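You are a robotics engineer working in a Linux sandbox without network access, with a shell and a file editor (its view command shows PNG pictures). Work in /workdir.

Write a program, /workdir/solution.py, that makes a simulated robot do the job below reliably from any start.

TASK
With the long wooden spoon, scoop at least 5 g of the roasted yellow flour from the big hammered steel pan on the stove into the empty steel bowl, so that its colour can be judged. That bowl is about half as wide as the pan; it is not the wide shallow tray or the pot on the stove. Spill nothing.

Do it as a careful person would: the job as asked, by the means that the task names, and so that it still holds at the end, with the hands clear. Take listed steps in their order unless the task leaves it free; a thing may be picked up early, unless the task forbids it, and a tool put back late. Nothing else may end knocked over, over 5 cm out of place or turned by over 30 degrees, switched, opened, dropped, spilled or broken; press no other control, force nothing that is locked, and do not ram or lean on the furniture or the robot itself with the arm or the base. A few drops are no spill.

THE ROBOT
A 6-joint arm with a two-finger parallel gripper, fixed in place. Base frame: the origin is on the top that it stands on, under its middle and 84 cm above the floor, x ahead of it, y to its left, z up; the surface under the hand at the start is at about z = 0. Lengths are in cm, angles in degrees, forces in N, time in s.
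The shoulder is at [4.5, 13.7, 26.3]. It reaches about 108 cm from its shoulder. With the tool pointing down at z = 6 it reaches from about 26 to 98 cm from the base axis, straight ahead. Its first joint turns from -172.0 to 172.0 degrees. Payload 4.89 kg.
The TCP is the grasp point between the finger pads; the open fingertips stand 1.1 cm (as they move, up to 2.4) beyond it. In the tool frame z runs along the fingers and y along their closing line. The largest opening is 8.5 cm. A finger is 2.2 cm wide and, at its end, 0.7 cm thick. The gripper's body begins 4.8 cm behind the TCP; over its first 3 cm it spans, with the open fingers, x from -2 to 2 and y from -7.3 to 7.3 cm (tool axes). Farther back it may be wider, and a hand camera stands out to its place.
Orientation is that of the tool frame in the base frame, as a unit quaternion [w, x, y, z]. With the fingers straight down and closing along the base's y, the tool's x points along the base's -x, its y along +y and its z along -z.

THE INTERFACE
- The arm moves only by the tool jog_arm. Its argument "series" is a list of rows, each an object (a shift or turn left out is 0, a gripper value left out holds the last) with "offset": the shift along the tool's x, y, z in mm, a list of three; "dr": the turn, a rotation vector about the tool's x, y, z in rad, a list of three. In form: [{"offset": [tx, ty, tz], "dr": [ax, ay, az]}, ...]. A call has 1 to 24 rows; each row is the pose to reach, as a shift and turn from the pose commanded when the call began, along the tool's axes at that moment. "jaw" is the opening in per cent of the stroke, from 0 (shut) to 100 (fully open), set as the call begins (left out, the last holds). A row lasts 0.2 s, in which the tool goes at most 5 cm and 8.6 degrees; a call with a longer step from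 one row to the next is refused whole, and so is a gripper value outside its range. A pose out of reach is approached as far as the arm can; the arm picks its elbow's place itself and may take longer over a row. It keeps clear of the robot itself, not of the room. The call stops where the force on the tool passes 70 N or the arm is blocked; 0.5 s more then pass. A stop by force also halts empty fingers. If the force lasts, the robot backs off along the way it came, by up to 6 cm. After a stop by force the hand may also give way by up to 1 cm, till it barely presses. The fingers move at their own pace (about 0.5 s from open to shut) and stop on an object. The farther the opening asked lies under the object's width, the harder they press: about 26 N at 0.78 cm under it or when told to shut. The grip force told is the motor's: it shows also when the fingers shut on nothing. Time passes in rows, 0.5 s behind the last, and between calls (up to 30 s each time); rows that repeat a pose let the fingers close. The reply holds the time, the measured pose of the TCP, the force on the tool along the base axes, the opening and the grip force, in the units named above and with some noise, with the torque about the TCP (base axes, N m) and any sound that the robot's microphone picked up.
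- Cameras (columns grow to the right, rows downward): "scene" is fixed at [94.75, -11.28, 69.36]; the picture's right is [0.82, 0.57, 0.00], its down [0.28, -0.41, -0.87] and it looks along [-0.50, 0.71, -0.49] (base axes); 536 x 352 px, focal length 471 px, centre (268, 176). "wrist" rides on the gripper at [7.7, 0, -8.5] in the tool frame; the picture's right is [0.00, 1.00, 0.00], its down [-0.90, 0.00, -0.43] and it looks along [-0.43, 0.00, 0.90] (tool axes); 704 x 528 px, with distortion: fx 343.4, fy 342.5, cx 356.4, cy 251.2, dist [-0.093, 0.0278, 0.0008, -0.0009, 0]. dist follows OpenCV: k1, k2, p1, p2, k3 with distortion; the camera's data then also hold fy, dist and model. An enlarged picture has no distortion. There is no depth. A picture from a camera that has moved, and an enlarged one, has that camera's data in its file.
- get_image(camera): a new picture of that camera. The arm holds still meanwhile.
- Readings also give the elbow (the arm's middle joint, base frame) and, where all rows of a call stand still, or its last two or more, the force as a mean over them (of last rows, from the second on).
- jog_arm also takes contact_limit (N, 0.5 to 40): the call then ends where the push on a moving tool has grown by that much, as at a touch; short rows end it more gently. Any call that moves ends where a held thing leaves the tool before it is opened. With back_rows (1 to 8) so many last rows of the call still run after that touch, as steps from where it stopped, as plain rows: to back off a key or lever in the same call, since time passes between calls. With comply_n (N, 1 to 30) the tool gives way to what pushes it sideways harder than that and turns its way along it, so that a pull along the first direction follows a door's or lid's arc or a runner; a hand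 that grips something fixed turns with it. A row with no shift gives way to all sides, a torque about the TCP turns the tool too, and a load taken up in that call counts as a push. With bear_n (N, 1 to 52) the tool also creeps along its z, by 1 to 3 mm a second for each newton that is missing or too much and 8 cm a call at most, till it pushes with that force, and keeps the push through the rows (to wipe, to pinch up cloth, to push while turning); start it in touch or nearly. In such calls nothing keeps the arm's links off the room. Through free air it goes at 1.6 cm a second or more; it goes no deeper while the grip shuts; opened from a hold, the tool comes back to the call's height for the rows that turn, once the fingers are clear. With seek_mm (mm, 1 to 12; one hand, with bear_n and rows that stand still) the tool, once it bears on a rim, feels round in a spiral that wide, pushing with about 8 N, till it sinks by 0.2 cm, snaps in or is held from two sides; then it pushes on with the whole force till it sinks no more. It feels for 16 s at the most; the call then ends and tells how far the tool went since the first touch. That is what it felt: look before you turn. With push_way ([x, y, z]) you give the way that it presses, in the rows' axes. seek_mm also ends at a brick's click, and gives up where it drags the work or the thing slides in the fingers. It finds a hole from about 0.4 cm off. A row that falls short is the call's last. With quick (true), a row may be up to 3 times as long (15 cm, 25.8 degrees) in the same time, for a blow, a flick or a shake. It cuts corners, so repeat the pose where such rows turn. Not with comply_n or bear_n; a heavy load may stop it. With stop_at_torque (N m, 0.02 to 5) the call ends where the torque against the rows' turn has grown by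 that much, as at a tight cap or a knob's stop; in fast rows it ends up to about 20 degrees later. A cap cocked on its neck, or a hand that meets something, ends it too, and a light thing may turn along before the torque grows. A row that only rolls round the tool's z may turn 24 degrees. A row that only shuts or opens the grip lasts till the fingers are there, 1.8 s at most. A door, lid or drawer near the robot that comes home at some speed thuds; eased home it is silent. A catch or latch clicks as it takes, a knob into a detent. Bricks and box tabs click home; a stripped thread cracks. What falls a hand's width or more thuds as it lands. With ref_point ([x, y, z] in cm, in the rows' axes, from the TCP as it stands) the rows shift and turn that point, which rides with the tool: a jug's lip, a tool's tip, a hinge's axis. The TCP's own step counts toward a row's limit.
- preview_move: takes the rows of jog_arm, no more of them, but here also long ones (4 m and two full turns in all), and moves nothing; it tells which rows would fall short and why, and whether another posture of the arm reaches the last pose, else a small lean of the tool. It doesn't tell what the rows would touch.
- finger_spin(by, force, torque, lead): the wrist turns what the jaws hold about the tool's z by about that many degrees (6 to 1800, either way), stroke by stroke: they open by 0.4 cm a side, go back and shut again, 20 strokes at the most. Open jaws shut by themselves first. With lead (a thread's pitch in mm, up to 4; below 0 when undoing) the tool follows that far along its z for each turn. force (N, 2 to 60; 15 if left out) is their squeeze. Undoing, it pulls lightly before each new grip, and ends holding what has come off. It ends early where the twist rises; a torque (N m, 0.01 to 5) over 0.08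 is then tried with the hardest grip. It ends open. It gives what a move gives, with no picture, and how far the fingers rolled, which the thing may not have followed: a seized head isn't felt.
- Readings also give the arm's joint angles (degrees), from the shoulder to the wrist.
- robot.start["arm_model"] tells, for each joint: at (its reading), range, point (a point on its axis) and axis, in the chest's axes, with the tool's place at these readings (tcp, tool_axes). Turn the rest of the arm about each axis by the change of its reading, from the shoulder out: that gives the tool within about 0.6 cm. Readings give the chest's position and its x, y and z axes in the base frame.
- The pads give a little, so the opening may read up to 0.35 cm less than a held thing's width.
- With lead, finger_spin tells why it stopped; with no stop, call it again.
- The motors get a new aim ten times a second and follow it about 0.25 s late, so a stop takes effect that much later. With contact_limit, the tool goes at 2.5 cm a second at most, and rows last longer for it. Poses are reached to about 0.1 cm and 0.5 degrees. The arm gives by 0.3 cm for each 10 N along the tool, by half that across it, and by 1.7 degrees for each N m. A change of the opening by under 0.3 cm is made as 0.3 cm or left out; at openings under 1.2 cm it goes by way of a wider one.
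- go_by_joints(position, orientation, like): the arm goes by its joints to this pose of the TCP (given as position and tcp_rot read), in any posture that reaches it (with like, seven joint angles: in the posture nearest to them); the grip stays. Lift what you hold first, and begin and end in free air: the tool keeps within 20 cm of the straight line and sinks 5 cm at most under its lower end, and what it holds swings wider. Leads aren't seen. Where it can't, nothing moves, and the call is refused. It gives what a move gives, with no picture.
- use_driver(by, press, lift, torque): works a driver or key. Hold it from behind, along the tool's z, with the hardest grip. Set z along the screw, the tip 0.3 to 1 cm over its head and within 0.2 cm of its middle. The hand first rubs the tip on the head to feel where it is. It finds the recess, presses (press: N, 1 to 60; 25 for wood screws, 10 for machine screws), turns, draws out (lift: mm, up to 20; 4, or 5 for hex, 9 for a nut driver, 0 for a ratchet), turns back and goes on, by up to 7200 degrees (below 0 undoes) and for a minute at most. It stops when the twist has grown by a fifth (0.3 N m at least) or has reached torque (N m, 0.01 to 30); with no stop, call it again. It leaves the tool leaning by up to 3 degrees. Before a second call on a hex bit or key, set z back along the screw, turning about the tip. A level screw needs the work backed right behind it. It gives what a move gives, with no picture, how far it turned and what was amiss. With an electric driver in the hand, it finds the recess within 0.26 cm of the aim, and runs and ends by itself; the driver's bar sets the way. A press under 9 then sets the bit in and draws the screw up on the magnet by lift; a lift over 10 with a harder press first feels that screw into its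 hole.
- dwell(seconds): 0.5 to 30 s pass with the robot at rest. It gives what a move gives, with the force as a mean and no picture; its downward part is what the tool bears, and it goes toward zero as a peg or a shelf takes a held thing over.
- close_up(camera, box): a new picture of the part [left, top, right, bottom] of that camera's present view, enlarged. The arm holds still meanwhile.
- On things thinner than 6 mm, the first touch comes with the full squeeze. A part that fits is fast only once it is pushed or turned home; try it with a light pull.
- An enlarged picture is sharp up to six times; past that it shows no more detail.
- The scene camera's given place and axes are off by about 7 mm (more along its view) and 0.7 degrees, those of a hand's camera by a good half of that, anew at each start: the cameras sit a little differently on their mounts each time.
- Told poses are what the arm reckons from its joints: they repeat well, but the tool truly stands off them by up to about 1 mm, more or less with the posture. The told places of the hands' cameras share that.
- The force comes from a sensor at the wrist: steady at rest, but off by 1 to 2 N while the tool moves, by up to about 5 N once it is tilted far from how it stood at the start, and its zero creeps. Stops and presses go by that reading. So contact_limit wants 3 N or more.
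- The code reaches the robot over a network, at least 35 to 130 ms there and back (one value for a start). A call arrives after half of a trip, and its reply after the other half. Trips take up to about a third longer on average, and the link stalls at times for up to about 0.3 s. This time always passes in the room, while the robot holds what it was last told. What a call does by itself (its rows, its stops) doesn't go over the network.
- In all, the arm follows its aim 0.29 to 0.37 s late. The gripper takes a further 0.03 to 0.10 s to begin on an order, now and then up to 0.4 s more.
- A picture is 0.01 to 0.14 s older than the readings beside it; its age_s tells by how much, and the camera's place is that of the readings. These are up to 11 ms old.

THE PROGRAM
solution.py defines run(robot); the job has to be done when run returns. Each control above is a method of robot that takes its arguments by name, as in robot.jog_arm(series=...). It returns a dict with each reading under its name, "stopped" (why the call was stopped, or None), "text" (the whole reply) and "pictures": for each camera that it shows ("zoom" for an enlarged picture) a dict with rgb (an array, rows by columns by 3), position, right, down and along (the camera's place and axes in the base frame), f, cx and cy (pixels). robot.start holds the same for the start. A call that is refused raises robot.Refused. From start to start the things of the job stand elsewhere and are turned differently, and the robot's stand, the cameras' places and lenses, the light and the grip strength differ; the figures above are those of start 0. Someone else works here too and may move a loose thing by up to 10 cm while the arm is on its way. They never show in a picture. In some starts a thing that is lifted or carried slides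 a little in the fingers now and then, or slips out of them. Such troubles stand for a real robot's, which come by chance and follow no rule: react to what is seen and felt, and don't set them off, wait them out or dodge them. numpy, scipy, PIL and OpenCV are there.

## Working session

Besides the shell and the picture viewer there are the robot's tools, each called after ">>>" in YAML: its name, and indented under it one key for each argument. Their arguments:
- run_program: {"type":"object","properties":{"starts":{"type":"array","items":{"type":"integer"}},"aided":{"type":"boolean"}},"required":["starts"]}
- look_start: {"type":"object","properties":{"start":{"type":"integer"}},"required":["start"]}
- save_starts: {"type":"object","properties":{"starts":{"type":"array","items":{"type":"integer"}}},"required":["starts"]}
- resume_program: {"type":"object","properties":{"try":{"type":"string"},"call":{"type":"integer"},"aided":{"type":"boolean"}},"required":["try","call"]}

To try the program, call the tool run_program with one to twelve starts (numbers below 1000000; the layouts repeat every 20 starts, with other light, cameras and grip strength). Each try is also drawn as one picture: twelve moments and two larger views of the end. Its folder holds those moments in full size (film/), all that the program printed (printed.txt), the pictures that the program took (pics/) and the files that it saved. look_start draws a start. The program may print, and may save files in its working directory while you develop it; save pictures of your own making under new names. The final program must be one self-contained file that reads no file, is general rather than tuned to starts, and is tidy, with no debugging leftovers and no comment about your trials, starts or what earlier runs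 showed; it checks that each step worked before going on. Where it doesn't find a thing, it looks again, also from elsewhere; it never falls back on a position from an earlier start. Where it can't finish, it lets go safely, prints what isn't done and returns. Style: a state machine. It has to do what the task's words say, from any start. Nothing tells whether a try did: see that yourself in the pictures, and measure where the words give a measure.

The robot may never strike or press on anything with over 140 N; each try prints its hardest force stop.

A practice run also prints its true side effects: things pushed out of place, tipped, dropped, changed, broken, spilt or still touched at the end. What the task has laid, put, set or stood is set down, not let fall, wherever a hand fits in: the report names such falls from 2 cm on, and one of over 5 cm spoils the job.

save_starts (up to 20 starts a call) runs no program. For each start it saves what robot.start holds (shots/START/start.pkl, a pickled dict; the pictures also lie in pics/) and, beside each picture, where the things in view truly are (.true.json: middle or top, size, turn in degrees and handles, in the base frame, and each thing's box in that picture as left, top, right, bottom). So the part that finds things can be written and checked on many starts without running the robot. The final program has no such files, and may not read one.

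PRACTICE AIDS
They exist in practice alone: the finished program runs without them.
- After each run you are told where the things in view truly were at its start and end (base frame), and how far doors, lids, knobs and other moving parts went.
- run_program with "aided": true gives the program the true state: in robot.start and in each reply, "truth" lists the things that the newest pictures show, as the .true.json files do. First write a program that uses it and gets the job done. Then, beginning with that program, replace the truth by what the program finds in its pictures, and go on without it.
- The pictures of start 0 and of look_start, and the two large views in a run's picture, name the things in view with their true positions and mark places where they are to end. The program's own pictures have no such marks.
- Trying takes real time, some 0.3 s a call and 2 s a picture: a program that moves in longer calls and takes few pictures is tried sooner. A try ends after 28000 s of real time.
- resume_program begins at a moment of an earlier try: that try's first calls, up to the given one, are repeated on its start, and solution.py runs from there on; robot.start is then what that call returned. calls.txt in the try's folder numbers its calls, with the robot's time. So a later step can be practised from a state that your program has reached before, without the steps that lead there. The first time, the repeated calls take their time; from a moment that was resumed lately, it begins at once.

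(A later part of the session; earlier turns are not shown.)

>>> run_program:
  starts: [26,47,40,24,46,42,51,43,48,22]

```text
start 26: the program crashed; ended at 59 s after 34 calls; force stops 0; side effects: spilled 36 ml or g; wooden spoon is still touched; something was spilt; picture: runs/028_start26/film.png
truly, at the start (base frame, cm): wooden spoon middle [72.8, 48.3, 18.8], turned -26.0 degrees; hammered steel kadhai pan middle [65.0, 55.0, 16.1], turned 0.0 degrees; large steel bowl middle [35.0, 46.0, 3.0], turned 0.0 degrees
truly, at the end (base frame, cm): wooden spoon middle [44.1, 38.8, 12.8], turned -35.0 degrees; hammered steel kadhai pan middle [65.0, 55.0, 16.1], turned 0.0 degrees; large steel bowl middle [35.0, 46.0, 3.0], turned 0.0 degrees; pot tongs handle middle [64.1, 31.0, 1.3], turned to -6.0 degrees (shut -6.0, open 35.0); steel pot tongs middle [62.8, 28.6, 1.6], turned -119.0 degrees; steel almond bowl middle [41.5, 21.5, 2.0], turned 0.0 degrees; left brass burner middle [64.7, 54.2, 10.3], turned 0.0 degrees; black pan support middle [64.7, 54.2, 10.3], turned 36.0 degrees; steel cashew bowl middle [30.5, 22.0, 2.0], turned 0.0 degrees; left gas knob middle [81.7, 37.7, 4.9], turned to -0.0 degrees (shut 0.0, open 180.0); steel raisin bowl middle [19.5, 21.0, 2.0], turned 0.0 degrees; steel ghee bowl middle [85.3, 23.9, 2.4], turned 0.0 degrees; steel ghee spoon middle [87.0, 21.1, 3.5], turned -50.0 degrees; middle gas knob middle [92.6, 37.7, 4.9], turned to -0.0 degrees (shut 0.0, open 180.0)
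truly, parts that move: left gas knob turns from 0 (shut) to 180 (open) degrees: -0 at the start, -0 to -0 on the way, -0 at the end; pot tongs handle turns from -6 (shut) to 35 (open) degrees: -6 at the start, -6 to -6 on the way, -6 at the end; dial turns from 0 (shut) to 355 (open) degrees: 0 at the start, 0 to 0 on the way, 0 at the end; middle gas knob turns from 0 (shut) to 180 (open) degrees: -0 at the start, -0 to -0 on the way, -0 at the end; right gas knob turns from 0 (shut) to 180 (open) degrees: -0 at the start, -0 to -0 on the way, -0 at the end; lighter plunger slides from 0 (shut) to 14 (open) mm: -0 at the start, -0 to -0 on the way, -0 at the end
dig
Traceback (most recent call last):
  File "solution.py", line 933, in run
    job.run()
    ~~~~~~~^^
  File "solution.py", line 537, in run
    state = state()
  File "solution.py", line 920, in g
    info={'find_pan':lambda:self.pan,'find_bowl':lambda:(self.bowl,self.scene_error),'find_spoon':lambda:self.rest,'plan':lambda:(self.posture,self.pour_yaw,self.hold.to_head,self.lifted),'line_up':lambda:self.rest,'check_hold':lambda:self.hold.to_head,'aim':lambda:self.pour_centre-self.bowl.centre,'bowl_shift':lambda:r,'sight_bowl':lambda:r,'follow_bowl':lambda:(self.bowl,self.pour_yaw)}.get(name,lambda:'')()
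  File "solution.py", line 920, in <lambda>
    info={'find_pan':lambda:self.pan,'find_bowl':lambda:(self.bowl,self.scene_error),'find_spoon':lambda:self.rest,'plan':lambda:(self.posture,self.pour_yaw,self.hold.to_head,self.lifted),'line_up':lambda:self.rest,'check_hold':lambda:self.hold.to_head,'aim':lambda:self.pour_centre-self.bowl.centre,'bowl_shift':lambda:r,'sight_bowl':lambda:r,'follow_bowl':lambda:(self.bowl,self.pour_yaw)}.get(name,lambda:'')()
                                                                                                                                                                                                                                                                          ~~~~~~~~~~~~~~~~^~~~~~~~~~~~~~~~~
TypeError: unsupported operand type(s) for -: 'NoneType' and 'float'

start 47: the program crashed; ended at 61 s after 34 calls; force stops 0; side effects: spilled 53 ml or g; wooden spoon is still touched; something was spilt; picture: runs/028_start47/film.png
truly, at the start (base frame, cm): wooden spoon middle [72.8, 48.3, 18.8], turned -26.0 degrees; hammered steel kadhai pan middle [65.0, 55.0, 16.1], turned 0.0 degrees; large steel bowl middle [35.0, 46.0, 3.0], turned 0.0 degrees; steel almond bowl middle [41.5, 21.5, 2.0], turned 0.0 degrees; steel cashew bowl middle [30.5, 22.0, 2.0], turned 0.0 degrees; black pan support middle [64.7, 54.2, 10.3], turned 36.0 degrees; pot tongs handle middle [64.1, 31.0, 1.3], turned to -6.0 degrees (shut -6.0, open 35.0); steel pot tongs middle [62.8, 28.6, 1.6], turned -119.0 degrees
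truly, at the end (base frame, cm): wooden spoon middle [43.9, 38.5, 12.6], turned -41.0 degrees; hammered steel kadhai pan middle [65.0, 55.0, 16.1], turned 0.0 degrees; large steel bowl middle [35.0, 46.0, 3.0], turned 0.0 degrees; pot tongs handle middle [64.1, 31.0, 1.3], turned to -6.0 degrees (shut -6.0, open 35.0); steel almond bowl middle [41.5, 21.5, 2.0], turned 0.0 degrees; steel pot tongs middle [62.8, 28.6, 1.6], turned -119.0 degrees; left brass burner middle [64.7, 54.2, 10.3], turned 0.0 degrees; steel cashew bowl middle [30.5, 22.0, 2.0], turned 0.0 degrees; black pan support middle [64.7, 54.2, 10.3], turned 36.0 degrees; left gas knob middle [81.7, 37.7, 4.9], turned to -0.0 degrees (shut 0.0, open 180.0); steel raisin bowl middle [19.5, 21.0, 2.0], turned 0.0 degrees
truly, parts that move: pot tongs handle turns from -6 (shut) to 35 (open) degrees: -6 at the start, -6 to -6 on the way, -6 at the end; left gas knob turns from 0 (shut) to 180 (open) degrees: -0 at the start, -0 to -0 on the way, -0 at the end; dial turns from 0 (shut) to 355 (open) degrees: 0 at the start, 0 to 0 on the way, 0 at the end; middle gas knob turns from 0 (shut) to 180 (open) degrees: -0 at the start, -0 to -0 on the way, -0 at the end; right gas knob turns from 0 (shut) to 180 (open) degrees: -0 at the start, -0 to -0 on the way, -0 at the end; lighter plunger slides from 0 (shut) to 14 (open) mm: -0 at the start, -0 to -0 on the way, -0 at the end
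dig
Traceback (most recent call last):
  File "solution.py", line 933, in run
    job.run()
    ~~~~~~~^^
  File "solution.py", line 537, in run
    state = state()
  File "solution.py", line 920, in g
    info={'find_pan':lambda:self.pan,'find_bowl':lambda:(self.bowl,self.scene_error),'find_spoon':lambda:self.rest,'plan':lambda:(self.posture,self.pour_yaw,self.hold.to_head,self.lifted),'line_up':lambda:self.rest,'check_hold':lambda:self.hold.to_head,'aim':lambda:self.pour_centre-self.bowl.centre,'bowl_shift':lambda:r,'sight_bowl':lambda:r,'follow_bowl':lambda:(self.bowl,self.pour_yaw)}.get(name,lambda:'')()
  File "solution.py", line 920, in <lambda>
    info={'find_pan':lambda:self.pan,'find_bowl':lambda:(self.bowl,self.scene_error),'find_spoon':lambda:self.rest,'plan':lambda:(self.posture,self.pour_yaw,self.hold.to_head,self.lifted),'line_up':lambda:self.rest,'check_hold':lambda:self.hold.to_head,'aim':lambda:self.pour_centre-self.bowl.centre,'bowl_shift':lambda:r,'sight_bowl':lambda:r,'follow_bowl':lambda:(self.bowl,self.pour_yaw)}.get(name,lambda:'')()
                                                                                                                                                                                                                                                                          ~~~~~~~~~~~~~~~~^~~~~~~~~~~~~~~~~
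TypeError: unsupported operand type(s) for -: 'NoneType' and 'float'

start 40: the program crashed; ended at 58 s after 34 calls; force stops 0; side effects: spilled 43 ml or g; wooden spoon is still touched; something was spilt; picture: runs/028_start40/film.png
truly, at the start (base frame, cm): wooden spoon middle [72.8, 48.3, 18.8], turned -26.0 degrees; hammered steel kadhai pan middle [65.0, 55.0, 16.1], turned 0.0 degrees; large steel bowl middle [35.0, 46.0, 3.0], turned 0.0 degrees; steel almond bowl middle [41.5, 21.5, 2.0], turned 0.0 degrees; steel cashew bowl middle [30.5, 22.0, 2.0], turned 0.0 degrees
truly, at the end (base frame, cm): wooden spoon middle [43.4, 38.6, 12.6], turned -41.0 degrees; hammered steel kadhai pan middle [65.0, 55.0, 16.1], turned 0.0 degrees; large steel bowl middle [35.0, 46.0, 3.0], turned 0.0 degrees; steel almond bowl middle [41.5, 21.5, 2.0], turned 0.0 degrees; pot tongs handle middle [64.1, 31.0, 1.3], turned to -6.0 degrees (shut -6.0, open 35.0); steel pot tongs middle [62.8, 28.6, 1.6], turned -119.0 degrees; steel cashew bowl middle [30.5, 22.0, 2.0], turned 0.0 degrees; left brass burner middle [64.7, 54.2, 10.3], turned 0.0 degrees; black pan support middle [64.7, 54.2, 10.3], turned 36.0 degrees; left gas knob middle [81.7, 37.7, 4.9], turned to -0.0 degrees (shut 0.0, open 180.0); steel raisin bowl middle [19.5, 21.0, 2.0], turned 0.0 degrees; steel ghee bowl middle [85.3, 23.9, 2.4], turned 0.0 degrees; steel ghee spoon middle [87.0, 21.1, 3.5], turned -50.0 degrees
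truly, parts that move: left gas knob turns from 0 (shut) to 180 (open) degrees: -0 at the start, -0 to -0 on the way, -0 at the end; pot tongs handle turns from -6 (shut) to 35 (open) degrees: -6 at the start, -6 to -6 on the way, -6 at the end; dial turns from 0 (shut) to 355 (open) degrees: 0 at the start, 0 to 0 on the way, 0 at the end; middle gas knob turns from 0 (shut) to 180 (open) degrees: -0 at the start, -0 to -0 on the way, -0 at the end; right gas knob turns from 0 (shut) to 180 (open) degrees: -0 at the start, -0 to -0 on the way, -0 at the end
dig
Traceback (most recent call last):
  File "solution.py", line 933, in run
    job.run()
    ~~~~~~~^^
  File "solution.py", line 537, in run
    state = state()
  File "solution.py", line 920, in g
    info={'find_pan':lambda:self.pan,'find_bowl':lambda:(self.bowl,self.scene_error),'find_spoon':lambda:self.rest,'plan':lambda:(self.posture,self.pour_yaw,self.hold.to_head,self.lifted),'line_up':lambda:self.rest,'check_hold':lambda:self.hold.to_head,'aim':lambda:self.pour_centre-self.bowl.centre,'bowl_shift':lambda:r,'sight_bowl':lambda:r,'follow_bowl':lambda:(self.bowl,self.pour_yaw)}.get(name,lambda:'')()
  File "solution.py", line 920, in <lambda>
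    info={'find_pan':lambda:self.pan,'find_bowl':lambda:(self.bowl,self.scene_error),'find_spoon':lambda:self.rest,'plan':lambda:(self.posture,self.pour_yaw,self.hold.to_head,self.lifted),'line_up':lambda:self.rest,'check_hold':lambda:self.hold.to_head,'aim':lambda:self.pour_centre-self.bowl.centre,'bowl_shift':lambda:r,'sight_bowl':lambda:r,'follow_bowl':lambda:(self.bowl,self.pour_yaw)}.get(name,lambda:'')()
                                                                                                                                                                                                                                                                          ~~~~~~~~~~~~~~~~^~~~~~~~~~~~~~~~~
TypeError: unsupported operand type(s) for -: 'NoneType' and 'float'

start 24: the program crashed; ended at 61 s after 35 calls; force stops 0; side effects: spilled 39 ml or g; wooden spoon is still touched; something was spilt; picture: runs/028_start24/film.png
truly, at the start (base frame, cm): wooden spoon middle [67.8, 48.3, 18.8], turned -26.0 degrees; hammered steel kadhai pan middle [60.0, 55.0, 16.1], turned 0.0 degrees; large steel bowl middle [30.0, 46.0, 3.0], turned 0.0 degrees; dial middle [27.0, 77.0, 4.8], turned to 0.0 degrees (shut 0.0, open 355.0); kitchen timer middle [27.0, 77.0, 1.7], turned -12.0 degrees; wide steel mixing tray middle [1.0, 74.0, 2.0], turned 0.0 degrees
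truly, at the end (base frame, cm): wooden spoon middle [37.9, 38.7, 12.4], turned -41.0 degrees; hammered steel kadhai pan middle [60.0, 55.0, 16.1], turned 0.0 degrees; large steel bowl middle [30.0, 46.0, 3.0], turned 0.0 degrees; steel almond bowl middle [36.5, 21.5, 2.0], turned 0.0 degrees; pot tongs handle middle [59.1, 31.0, 1.3], turned to -6.0 degrees (shut -6.0, open 35.0); steel pot tongs middle [57.8, 28.6, 1.6], turned -119.0 degrees; steel cashew bowl middle [25.5, 22.0, 2.0], turned 0.0 degrees; left brass burner middle [59.7, 54.2, 10.3], turned 0.0 degrees; black pan support middle [59.7, 54.2, 10.3], turned 36.0 degrees; left gas knob middle [76.7, 37.7, 4.9], turned to -0.0 degrees (shut 0.0, open 180.0); middle gas knob middle [87.6, 37.7, 4.9], turned to -0.0 degrees (shut 0.0, open 180.0)
truly, parts that move: dial turns from 0 (shut) to 355 (open) degrees: 0 at the start, 0 to 0 on the way, 0 at the end; left gas knob turns from 0 (shut) to 180 (open) degrees: -0 at the start, -0 to -0 on the way, -0 at the end; middle gas knob turns from 0 (shut) to 180 (open) degrees: -0 at the start, -0 to -0 on the way, -0 at the end; pot tongs handle turns from -6 (shut) to 35 (open) degrees: -6 at the start, -6 to -6 on the way, -6 at the end; right gas knob turns from 0 (shut) to 180 (open) degrees: -0 at the start, -0 to -0 on the way, -0 at the end
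dig
Traceback (most recent call last):
  File "solution.py", line 933, in run
    job.run()
    ~~~~~~~^^
  File "solution.py", line 537, in run
    state = state()
  File "solution.py", line 920, in g
    info={'find_pan':lambda:self.pan,'find_bowl':lambda:(self.bowl,self.scene_error),'find_spoon':lambda:self.rest,'plan':lambda:(self.posture,self.pour_yaw,self.hold.to_head,self.lifted),'line_up':lambda:self.rest,'check_hold':lambda:self.hold.to_head,'aim':lambda:self.pour_centre-self.bowl.centre,'bowl_shift':lambda:r,'sight_bowl':lambda:r,'follow_bowl':lambda:(self.bowl,self.pour_yaw)}.get(name,lambda:'')()
  File "solution.py", line 920, in <lambda>
    info={'find_pan':lambda:self.pan,'find_bowl':lambda:(self.bowl,self.scene_error),'find_spoon':lambda:self.rest,'plan':lambda:(self.posture,self.pour_yaw,self.hold.to_head,self.lifted),'line_up':lambda:self.rest,'check_hold':lambda:self.hold.to_head,'aim':lambda:self.pour_centre-self.bowl.centre,'bowl_shift':lambda:r,'sight_bowl':lambda:r,'follow_bowl':lambda:(self.bowl,self.pour_yaw)}.get(name,lambda:'')()
                                                                                                                                                                                                                                                                          ~~~~~~~~~~~~~~~~^~~~~~~~~~~~~~~~~
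TypeError: unsupported operand type(s) for -: 'NoneType' and 'float'

start 46: the program ran to its end; ended at 239 s after 131 calls; force stops 0; side effects: none; picture: runs/028_start46/film.png
truly, at the start (base frame, cm): wooden spoon middle [72.8, 48.3, 18.8], turned -26.0 degrees; hammered steel kadhai pan middle [65.0, 55.0, 16.1], turned 0.0 degrees; large steel bowl middle [35.0, 46.0, 3.0], turned 0.0 degrees; black pan support middle [64.7, 54.2, 10.3], turned 36.0 degrees; steel almond bowl middle [41.5, 21.5, 2.0], turned 0.0 degrees; pot tongs handle middle [64.1, 31.0, 1.3], turned to -6.0 degrees (shut -6.0, open 35.0); steel pot tongs middle [62.8, 28.6, 1.6], turned -119.0 degrees; steel cashew bowl middle [30.5, 22.0, 2.0], turned 0.0 degrees
truly, at the end (base frame, cm): wooden spoon middle [73.3, 48.4, 19.3], turned -23.0 degrees; hammered steel kadhai pan middle [65.0, 55.0, 16.1], turned 0.0 degrees; large steel bowl middle [35.0, 46.0, 3.0], turned 0.0 degrees; dial middle [32.0, 77.0, 4.8], turned to 0.0 degrees (shut 0.0, open 355.0)
truly, parts that move: pot tongs handle turns from -6 (shut) to 35 (open) degrees: -6 at the start, -6 to -6 on the way, -6 at the end; left gas knob turns from 0 (shut) to 180 (open) degrees: -0 at the start, -0 to -0 on the way, -0 at the end; dial turns from 0 (shut) to 355 (open) degrees: 0 at the start, 0 to 0 on the way, 0 at the end; middle gas knob turns from 0 (shut) to 180 (open) degrees: -0 at the start, -0 to -0 on the way, -0 at the end; right gas knob turns from 0 (shut) to 180 (open) degrees: -0 at the start, -0 to -0 on the way, -0 at the end
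two
flour covers 46 cm2 of the bowl's floor
flour covers 58 cm2 of the bowl's floor
flour covers 57 cm2 of the bowl's floor

start 42: the program ran to its end; ended at 237 s after 131 calls; force stops 0; side effects: none; picture: runs/028_start42/film.png
truly, at the start (base frame, cm): wooden spoon middle [72.8, 48.3, 18.8], turned -26.0 degrees; hammered steel kadhai pan middle [65.0, 55.0, 16.1], turned 0.0 degrees; large steel bowl middle [35.0, 46.0, 3.0], turned 0.0 degrees; big steel spoon middle [4.0, 44.3, 0.2], turned 12.0 degrees; steel sugar bowl middle [1.0, 25.0, 3.1], turned 0.0 degrees; steel raisin bowl middle [19.5, 21.0, 2.0], turned 0.0 degrees; wide steel mixing tray middle [6.0, 74.0, 2.0], turned 0.0 degrees
truly, at the end (base frame, cm): wooden spoon middle [73.2, 48.6, 19.3], turned -20.0 degrees; hammered steel kadhai pan middle [65.0, 55.0, 16.1], turned 0.0 degrees; large steel bowl middle [35.0, 46.0, 3.0], turned 0.0 degrees; dial middle [32.0, 77.0, 4.8], turned to 0.0 degrees (shut 0.0, open 355.0)
truly, parts that move: left gas knob turns from 0 (shut) to 180 (open) degrees: -0 at the start, -0 to -0 on the way, -0 at the end; pot tongs handle turns from -6 (shut) to 35 (open) degrees: -6 at the start, -6 to -6 on the way, -6 at the end; dial turns from 0 (shut) to 355 (open) degrees: 0 at the start, 0 to 0 on the way, 0 at the end; middle gas knob turns from 0 (shut) to 180 (open) degrees: -0 at the start, -0 to -0 on the way, -0 at the end; right gas knob turns from 0 (shut) to 180 (open) degrees: -0 at the start, -0 to -0 on the way, -0 at the end
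two
flour covers 47 cm2 of the bowl's floor
flour covers 54 cm2 of the bowl's floor
flour covers 54 cm2 of the bowl's floor

start 51: the program ran to its end; ended at 153 s after 91 calls; force stops 0; side effects: none; picture: runs/028_start51/film.png
truly, at the start (base frame, cm): wooden spoon middle [72.8, 48.3, 18.8], turned -26.0 degrees; hammered steel kadhai pan middle [65.0, 55.0, 16.1], turned 0.0 degrees; large steel bowl middle [35.0, 46.0, 3.0], turned 0.0 degrees; dial middle [32.0, 77.0, 4.8], turned to 0.0 degrees (shut 0.0, open 355.0); black pan support middle [64.7, 54.2, 10.3], turned 36.0 degrees; kitchen timer middle [32.0, 77.0, 1.7], turned -12.0 degrees
truly, at the end (base frame, cm): wooden spoon middle [73.3, 48.6, 19.4], turned -21.0 degrees; hammered steel kadhai pan middle [65.0, 55.0, 16.1], turned 0.0 degrees; large steel bowl middle [35.0, 46.0, 3.0], turned 0.0 degrees; dial middle [32.0, 77.0, 4.8], turned to 0.0 degrees (shut 0.0, open 355.0); black pan support middle [64.7, 54.2, 10.3], turned 36.0 degrees; kitchen timer middle [32.0, 77.0, 1.7], turned -12.0 degrees
truly, parts that move: dial turns from 0 (shut) to 355 (open) degrees: 0 at the start, 0 to 0 on the way, 0 at the end; pot tongs handle turns from -6 (shut) to 35 (open) degrees: -6 at the start, -6 to -6 on the way, -6 at the end; left gas knob turns from 0 (shut) to 180 (open) degrees: -0 at the start, -0 to -0 on the way, -0 at the end; middle gas knob turns from 0 (shut) to 180 (open) degrees: -0 at the start, -0 to -0 on the way, -0 at the end; right gas knob turns from 0 (shut) to 180 (open) degrees: -0 at the start, -0 to -0 on the way, -0 at the end; lighter plunger slides from 0 (shut) to 14 (open) mm: -0 at the start, -0 to -0 on the way,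 -0 at the end
mv1
follow_bowl: the bowl is no longer to be seen
flour covers 33 cm2 of the bowl's floor

start 43: the program ran to its end; ended at 88 s after 56 calls; force stops 0; side effects: none; picture: runs/028_start43/film.png
truly, at the start (base frame, cm): wooden spoon middle [67.8, 48.3, 18.8], turned -26.0 degrees; hammered steel kadhai pan middle [60.0, 55.0, 16.1], turned 0.0 degrees; large steel bowl middle [30.0, 46.0, 3.0], turned 0.0 degrees; left brass burner middle [59.7, 54.2, 10.3], turned 0.0 degrees; black pan support middle [59.7, 54.2, 10.3], turned 36.0 degrees; pot tongs handle middle [59.1, 31.0, 1.3], turned to -6.0 degrees (shut -6.0, open 35.0); steel pot tongs middle [57.8, 28.6, 1.6], turned -119.0 degrees; steel almond bowl middle [36.5, 21.5, 2.0], turned 0.0 degrees; steel cashew bowl middle [25.5, 22.0, 2.0], turned 0.0 degrees; left gas knob middle [76.7, 37.7, 4.9], turned to -0.0 degrees (shut 0.0, open 180.0)
truly, at the end (base frame, cm): wooden spoon middle [67.9, 48.2, 19.0], turned -26.0 degrees; hammered steel kadhai pan middle [60.0, 55.0, 16.1], turned 0.0 degrees; large steel bowl middle [30.0, 46.0, 3.0], turned 0.0 degrees; dial middle [27.0, 77.0, 4.8], turned to 0.0 degrees (shut 0.0, open 355.0)
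truly, parts that move: pot tongs handle turns from -6 (shut) to 35 (open) degrees: -6 at the start, -6 to -6 on the way, -6 at the end; left gas knob turns from 0 (shut) to 180 (open) degrees: -0 at the start, -0 to -0 on the way, -0 at the end; dial turns from 0 (shut) to 355 (open) degrees: 0 at the start, 0 to 0 on the way, 0 at the end; middle gas knob turns from 0 (shut) to 180 (open) degrees: -0 at the start, -0 to -0 on the way, -0 at the end; right gas knob turns from 0 (shut) to 180 (open) degrees: -0 at the start, -0 to -0 on the way, -0 at the end; lighter plunger slides from 0 (shut) to 14 (open) mm: -0 at the start, -0 to -0 on the way, -0 at the end
mv2
flour covers 42 cm2 of the bowl's floor

start 48: the program ran to its end; ended at 80 s after 50 calls; force stops 0; side effects: none; picture: runs/028_start48/film.png
truly, at the start (base frame, cm): wooden spoon middle [72.8, 48.3, 18.8], turned -26.0 degrees; hammered steel kadhai pan middle [65.0, 55.0, 16.1], turned 0.0 degrees; large steel bowl middle [35.0, 46.0, 3.0], turned 0.0 degrees; steel cashew bowl middle [30.5, 22.0, 2.0], turned 0.0 degrees
truly, at the end (base frame, cm): wooden spoon middle [73.1, 48.5, 19.0], turned -25.0 degrees; hammered steel kadhai pan middle [65.0, 55.0, 16.1], turned 0.0 degrees; large steel bowl middle [35.0, 46.0, 3.0], turned 0.0 degrees; dial middle [32.0, 77.0, 4.8], turned to 0.0 degrees (shut 0.0, open 355.0); black pan support middle [64.7, 54.2, 10.3], turned 36.0 degrees; kitchen timer middle [32.0, 77.0, 1.7], turned -12.0 degrees
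truly, parts that move: left gas knob turns from 0 (shut) to 180 (open) degrees: -0 at the start, -0 to -0 on the way, -0 at the end; pot tongs handle turns from -6 (shut) to 35 (open) degrees: -6 at the start, -6 to -6 on the way, -6 at the end; dial turns from 0 (shut) to 355 (open) degrees: 0 at the start, 0 to 0 on the way, 0 at the end; middle gas knob turns from 0 (shut) to 180 (open) degrees: -0 at the start, -0 to -0 on the way, -0 at the end; right gas knob turns from 0 (shut) to 180 (open) degrees: -0 at the start, -0 to -0 on the way, -0 at the end; lighter plunger slides from 0 (shut) to 14 (open) mm: -0 at the start, -0 to -0 on the way, -0 at the end
mv3
flour covers 46 cm2 of the bowl's floor

start 22: the program ran to its end; ended at 91 s after 55 calls; force stops 0; side effects: spilled 15 ml or g; something was spilt; picture: runs/028_start22/film.png
truly, at the start (base frame, cm): wooden spoon middle [72.8, 48.3, 18.8], turned -26.0 degrees; hammered steel kadhai pan middle [65.0, 55.0, 16.1], turned 0.0 degrees; large steel bowl middle [35.0, 46.0, 3.0], turned 0.0 degrees
truly, at the end (base frame, cm): wooden spoon middle [73.0, 48.3, 19.2], turned -30.0 degrees; hammered steel kadhai pan middle [65.0, 55.0, 16.1], turned 0.0 degrees; large steel bowl middle [35.0, 46.0, 3.0], turned 0.0 degrees; dial middle [32.0, 77.0, 4.8], turned to 0.0 degrees (shut 0.0, open 355.0); kitchen timer middle [32.0, 77.0, 1.7], turned -12.0 degrees; black pan support middle [64.7, 54.2, 10.3], turned 36.0 degrees
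truly, parts that move: pot tongs handle turns from -6 (shut) to 35 (open) degrees: -6 at the start, -6 to -6 on the way, -6 at the end; dial turns from 0 (shut) to 355 (open) degrees: 0 at the start, 0 to 0 on the way, 0 at the end; left gas knob turns from 0 (shut) to 180 (open) degrees: -0 at the start, -0 to -0 on the way, -0 at the end; middle gas knob turns from 0 (shut) to 180 (open) degrees: -0 at the start, -0 to -0 on the way, -0 at the end; right gas knob turns from 0 (shut) to 180 (open) degrees: -0 at the start, -0 to -0 on the way, -0 at the end; lighter plunger slides from 0 (shut) to 14 (open) mm: -0 at the start, -0 to -0 on the way, -0 at the end
mv4
not done as asked: some flour lies spilt beside the bowl
flour covers 28 cm2 of the bowl's floor
```

```bash
cd /workdir && cat mk.sh && wc -l src/*.py && cat src/a_head.py src/b_see.py
```

```text
cd /workdir; cat src/a_head.py src/b_see.py src/c_move.py src/d_job.py "$@" > solution.py
   50 src/a_head.py
  228 src/b_see.py
  140 src/c_move.py
  470 src/d_job.py
  888 total
"""Scoop roasted flour from the pan into the empty steel bowl with the wooden spoon.

The hand camera measures the pan, the bowl and the spoon from above. The hand then takes the
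handle from the side, by its flat faces, so that the loaded spoon cannot swivel down. It scoops,
carries the spoon level, tips it low inside the bowl, lays it back and checks the bowl.

Lengths are in cm and angles in degrees, in the base frame unless said otherwise.
"""
from collections import Counter, namedtuple
from itertools import product

import cv2
import numpy as np
from scipy.optimize import least_squares
from scipy.spatial.transform import Rotation

UP = np.array([0.0, 0.0, 1.0])

# The spoon's own measures.
END_TO_GRIP = 8.1       # from the handle's end to where it is gripped
END_TO_HEAD = 28.6      # and to the middle of the head
HEAD_TO_TIP = 4.6
HANDLE_WIDTH = 2.2

Pose = namedtuple("Pose", "position axes")
# A level circle; support is the share of it that was seen as an edge.
Rim = namedtuple("Rim", "centre radius support")


# ---------------------------------------------------------------- geometry

def unit(vector):
    return np.asarray(vector, float) / np.linalg.norm(vector)


def turn(axis, degrees):
    return Rotation.from_rotvec(unit(axis) * np.radians(degrees)).as_matrix()


def heading(yaw):
    return turn(UP, yaw)[:, 0]


def level_distance(a, b):
    return np.linalg.norm((np.asarray(a) - b)[..., :2], axis=-1)


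def at_height(point, z):
    return np.array([point[0], point[1], z])


# ---------------------------------------------------------------- seeing

class View:
    """A picture with its camera."""

    def __init__(self, picture):
        rgb = cv2.GaussianBlur(np.ascontiguousarray(picture["rgb"]), (0, 0), 0.7)
        self.hsv = cv2.cvtColor(rgb, cv2.COLOR_RGB2HSV)
        self.grey = cv2.cvtColor(rgb, cv2.COLOR_RGB2GRAY).astype(np.float32)
        self.size = np.array(self.grey.shape[::-1])
        self.eye = np.array(picture["position"], float)
        left, _, right = np.linalg.svd([picture["right"], picture["down"], picture["along"]])
        self.axes = left @ right
        self.focal = np.array([picture["f"], picture.get("fy", picture["f"])], float)
        self.middle = np.array([picture["cx"], picture["cy"]], float)
        self.distortion = np.array(picture.get("dist", np.zeros(5)), float)

    def pixels(self, points):
        local = (np.asarray(points) - self.eye) @ self.axes.T
        depth = np.maximum(local[..., 2], 1e-3)
        x, y = np.clip(local[..., 0] / depth, -3, 3), np.clip(local[..., 1] / depth, -3, 3)
        k1, k2, p1, p2, k3 = self.distortion
        r2 = x * x + y * y
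        gain = 1 + r2 * (k1 + r2 * (k2 + r2 * k3))
        bent = np.stack([x * gain + 2 * p1 * x * y + p2 * (r2 + 2 * x * x),
                         y * gain + 2 * p2 * x * y + p1 * (r2 + 2 * y * y)], axis=-1)
        return bent * self.focal + self.middle

    def rays(self, pixels):
        flat = (np.asarray(pixels, float).reshape(-1, 1, 2) - self.middle) / self.focal
        flat = cv2.undistortPoints(flat, np.eye(3), self.distortion).reshape(-1, 2)
        return np.c_[flat, np.ones(len(flat))] @ self.axes

    def on_plane(self, pixels, origin, normal=UP):
        rays = self.rays(pixels)
        return self.eye + rays * ((origin - self.eye) @ normal / (rays @ normal))[:, None]

    def sample(self, image, points):
        """The image's values at a grid of points, and which of these lie in the picture."""
        pixels = self.pixels(points).astype(np.float32)
        inside = np.all((pixels > 1) & (pixels < self.size - 2), axis=-1)
        values = cv2.remap(image, pixels, None, cv2.INTER_LINEAR, borderMode=cv2.BORDER_REPLICATE)
        return values, inside

    def colour_mask(self, low, high):
        mask = cv2.inRange(self.hsv, low, high) // 255
        return cv2.morphologyEx(mask, cv2.MORPH_OPEN, np.ones((3, 3), np.uint8))

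    def flour_mask(self):
        return self.colour_mask((18, 90, 45), (36, 255, 255))

    def wood_mask(self):
        return self.colour_mask((5, 70, 45), (16, 200, 255))


def patches(mask, least):
    """The pixels of each connected patch of a mask, the largest first."""
    count, labels, stats, _ = cv2.connectedComponentsWithStats(mask)
    order = sorted(range(1, count), key=lambda k: -stats[k, cv2.CC_STAT_AREA])
    return [np.argwhere(labels == k)[:, ::-1] for k in order if stats[k, cv2.CC_STAT_AREA] >= least]


def level_grid(centre, reach, cell):
    steps = np.arange(-round(reach / cell), round(reach / cell) + 1) * cell
    x, y = np.meshgrid(steps, steps)
    return np.stack([x, y, np.zeros_like(x)], axis=-1) + centre


def find_flour(view, height):
    """The middle of the largest bed of yellow, taken to lie at that height."""
    mask = cv2.morphologyEx(view.flour_mask(), cv2.MORPH_CLOSE, np.ones((7, 7), np.uint8))
    found = patches(mask, 600)
    return np.median(view.on_plane(found[0], height * UP), axis=0) if found else None


def edge_directions(view, grid):
    """The directions of the edges on a level grid, as the cosine and sine of twice their angle."""
    cell = grid[0, 1, 0] - grid[0, 0, 0]
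    blur = 0.5 * cell * view.focal[0] / np.linalg.norm(grid.mean(axis=(0, 1)) - view.eye)
    grey, inside = view.sample(cv2.GaussianBlur(view.grey, (0, 0), max(blur, 0.3)), grid)
    dy, dx = np.gradient(np.log(grey + 20))
    xx, yy, xy = (cv2.GaussianBlur(part, (0, 0), 0.8) for part in (dx * dx, dy * dy, dx * dy))
    return np.stack([xx - yy, 2 * xy]) * (inside / (xx + yy + 0.005)).astype(np.float32)


def search_rims(views, around, reach, heights, radii, cell=0.25, most=1):
    """The level circles near a place that fit the views' edges best."""
    rings = []
    for radius in radii:
        x, y = np.moveaxis(level_grid(np.zeros(3), radius + 2 * cell, cell)[..., :2], -1, 0)
        weight = np.exp(-0.5 * ((np.hypot(x, y) - radius) / (0.7 * cell)) ** 2)
        angle = 2 * np.arctan2(y, x)
        rings.append((np.stack([np.cos(angle), np.sin(angle)]) * weight / weight.sum()).astype(np.float32))
    grid = level_grid(at_height(around, 0), reach + max(radii), cell)
    best = np.zeros(grid.shape[:2] + (3,))
    for height in heights:
        field = np.mean([edge_directions(view, grid + height * UP) for view in views], axis=0)
        for radius, ring in zip(radii, rings):
            score = sum(cv2.filter2D(f, -1, k, borderType=cv2.BORDER_CONSTANT) for f, k in zip(field, ring))
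            better = score > best[..., 0]
            best[better, 0], best[better, 1:] = score[better], (height, radius)
    best[level_distance(grid, around) > reach, 0] = 0
    rims = []
    while len(rims) < most and best[..., 0].max() > 0:
        where = np.unravel_index(best[..., 0].argmax(), grid.shape[:2])
        score, height, radius = best[where]
        rims.append(Rim(grid[where] + height * UP, radius, score))
        best[level_distance(grid, grid[where]) < radius, 0] = 0
    return rims


def rim_edge_pixels(view, rim, band, spokes=90):
    """Along each spoke, the pixel near the rim where its bright lip ends toward the outside."""
    angles = np.linspace(0, 2 * np.pi, spokes, endpoint=False)
    outward = np.stack([np.cos(angles), np.sin(angles), np.zeros(spokes)], axis=-1)
    radii = rim.radius + np.arange(-band, band, 0.04)
    points = rim.centre + outward[:, None] * radii[None, :, None]
    grey, inside = view.sample(view.grey, points)
    fall = np.log(grey[:, :-6] + 20) - np.log(grey[:, 6:] + 20)
    clear = (fall.max(axis=1) > 0.15) & inside.all(axis=1)
    return view.pixels(points[np.arange(spokes), fall.argmax(axis=1) + 3])[clear]


def fit_rim(views, rim, spokes=90):
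    """Refine a rim on the edges of two or more views."""
    def misses(values, edges):
        return np.concatenate([level_distance(view.on_plane(pixels, values[:3]), values[:3]) - values[3]
                               for view, pixels in edges])

    for band in (1.0, 0.7, 0.5):
        edges = [(view, rim_edge_pixels(view, rim, band, spokes)) for view in views]
        if min(len(pixels) for _, pixels in edges) < spokes / 6:
            return rim._replace(support=0.0)
        fit = least_squares(misses, np.r_[rim.centre, rim.radius], args=(edges,), loss="cauchy", f_scale=0.1)
        rim = Rim(fit.x[:3], fit.x[3], np.sum(np.abs(fit.fun) < 0.2) / (spokes * len(views)))
    return rim


def fit_bar(points, start):
    """The middle line of a bar's points in a plane, as (near point, far end), seen from start."""
    middle = points.mean(axis=0)
    _, _, (along, across, _) = np.linalg.svd(points - middle, full_matrices=False)
    along = along * np.sign((middle - start) @ along)
    s, t = (points - middle) @ along, (points - middle) @ across
    slices = [t[(s >= low) & (s < low + 0.5)] for low in np.arange(s.min(), s.max(), 0.5)]
    rows = np.array([(s.min() + 0.5 * k + 0.25, (part.max() + part.min()) / 2, np.ptp(part))
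                     for k, part in enumerate(slices) if len(part) > 3]).reshape(-1, 3)
    if len(rows) < 8:
        return None
    width = np.median(rows[:, 2])
    rows = rows[np.abs(rows[:, 2] - width) < 0.25 * width]
    if len(rows) < 6:
        return None
    line = least_squares(lambda c: np.polyval(c, rows[:, 0]) - rows[:, 1], [0, 0],
                         loss="cauchy", f_scale=0.05).x
    on_line = np.abs(t - np.polyval(line, s)) < 0.25 * width
    if not on_line.any():
        return None
    return [middle + along * k + across * np.polyval(line, k) for k in (rows[0, 0], s[on_line].max())]


def handle_over_rim(view, pan):
    """The wooden bar that crosses the pan's rim, projected on the rim's level."""
    for pixels in patches(view.wood_mask(), 200):
        points = view.on_plane(pixels, pan.centre)
        out = level_distance(points, pan.centre) - pan.radius
        if out.min() < -1 and out.max() > 2:
            return fit_bar(points[out > -4], pan.centre)
    return None


def handle_in_space(views, bars):
    """The handle's end and its direction toward that end, from its middle lines in two views."""
    normals = [unit(np.cross(near - view.eye, end - view.eye)) for view, (near, end) in zip(views, bars)]
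    along = unit(np.cross(*normals))
    along *= np.sign(along @ (bars[0][1] - bars[0][0]))
    ends = []
    for view, (_, end), other, normal in zip(views, bars, views[::-1], normals[::-1]):
        ray = end - view.eye
        ends.append(view.eye + ray * ((other.eye - view.eye) @ normal) / (ray @ normal))
    return np.mean(ends, axis=0), along, np.linalg.norm(ends[0] - ends[1])


def white_share(views, bowl):
    """The share of the bowl that is white from every side, as sugar is and a glint is not."""
    grid = level_grid(at_height(bowl.centre, bowl.centre[2] / 3), bowl.radius, 0.15)
    floor = level_distance(grid, bowl.centre) < 0.8 * bowl.radius
    return min(np.mean(view.sample(view.grey, grid)[0][floor] > 0.85 * np.percentile(view.grey, 99))
               for view in views)


def flour_area(views, centre, inner, outer, cell=0.15):
    """The area (cm2) of a level ring that is yellow in all the views."""
    grid = level_grid(centre, outer, cell)
    ring = (level_distance(grid, centre) >= inner) & (level_distance(grid, centre) < outer)
    return np.all([view.sample(view.flour_mask(), grid)[0][ring] for view in views], axis=0).sum() * cell ** 2


def handle_edge_on(view, frame):
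    """The middle line of the handle's near edge, in the frame whose x the handle should lie on."""
    across = frame.axes[:, 1]
    edge = frame.position + across * np.sign((view.eye - frame.position) @ across) * HANDLE_WIDTH / 2
    for pixels in patches(view.wood_mask(), 400):
        points = (view.on_plane(pixels, edge, across) - edge) @ frame.axes
        points = points[(points[:, 0] > 1) & (points[:, 0] < 14) & (np.abs(points[:, 2]) < 3)]
        bar = fit_bar(points, np.zeros(3)) if len(points) > 200 else None
        if bar is not None and unit(bar[1] - bar[0])[0] > 0.95:
            return bar
    return None


def head_aside(view, frame, to_head):
    """How far the head lies beside that frame's x, from the handle's upper face; 0 if it is hidden."""
    face = frame.position + 0.3 * frame.axes[:, 2]
    pixels = np.argwhere(view.wood_mask())[:, ::-1]
    if len(pixels) < 200:
        return 0.0
    points = (view.on_plane(pixels, face, frame.axes[:, 2]) - face) @ frame.axes
    reach = -points[:, 0]
    points = points[(reach > 2) & (reach < to_head - 6) & (np.abs(points[:, 1]) < 2 + 0.2 * reach)]
    bar = fit_bar(points, np.zeros(3)) if len(points) > 200 else None
    if bar is None:
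        return 0.0
    near, far = bar
    slope = (far[1] - near[1]) / (far[0] - near[0])
    at_grip = near[1] - slope * near[0]
    return at_grip - slope * to_head if abs(at_grip) < 1.5 and abs(slope) < 0.25 else 0.0
```

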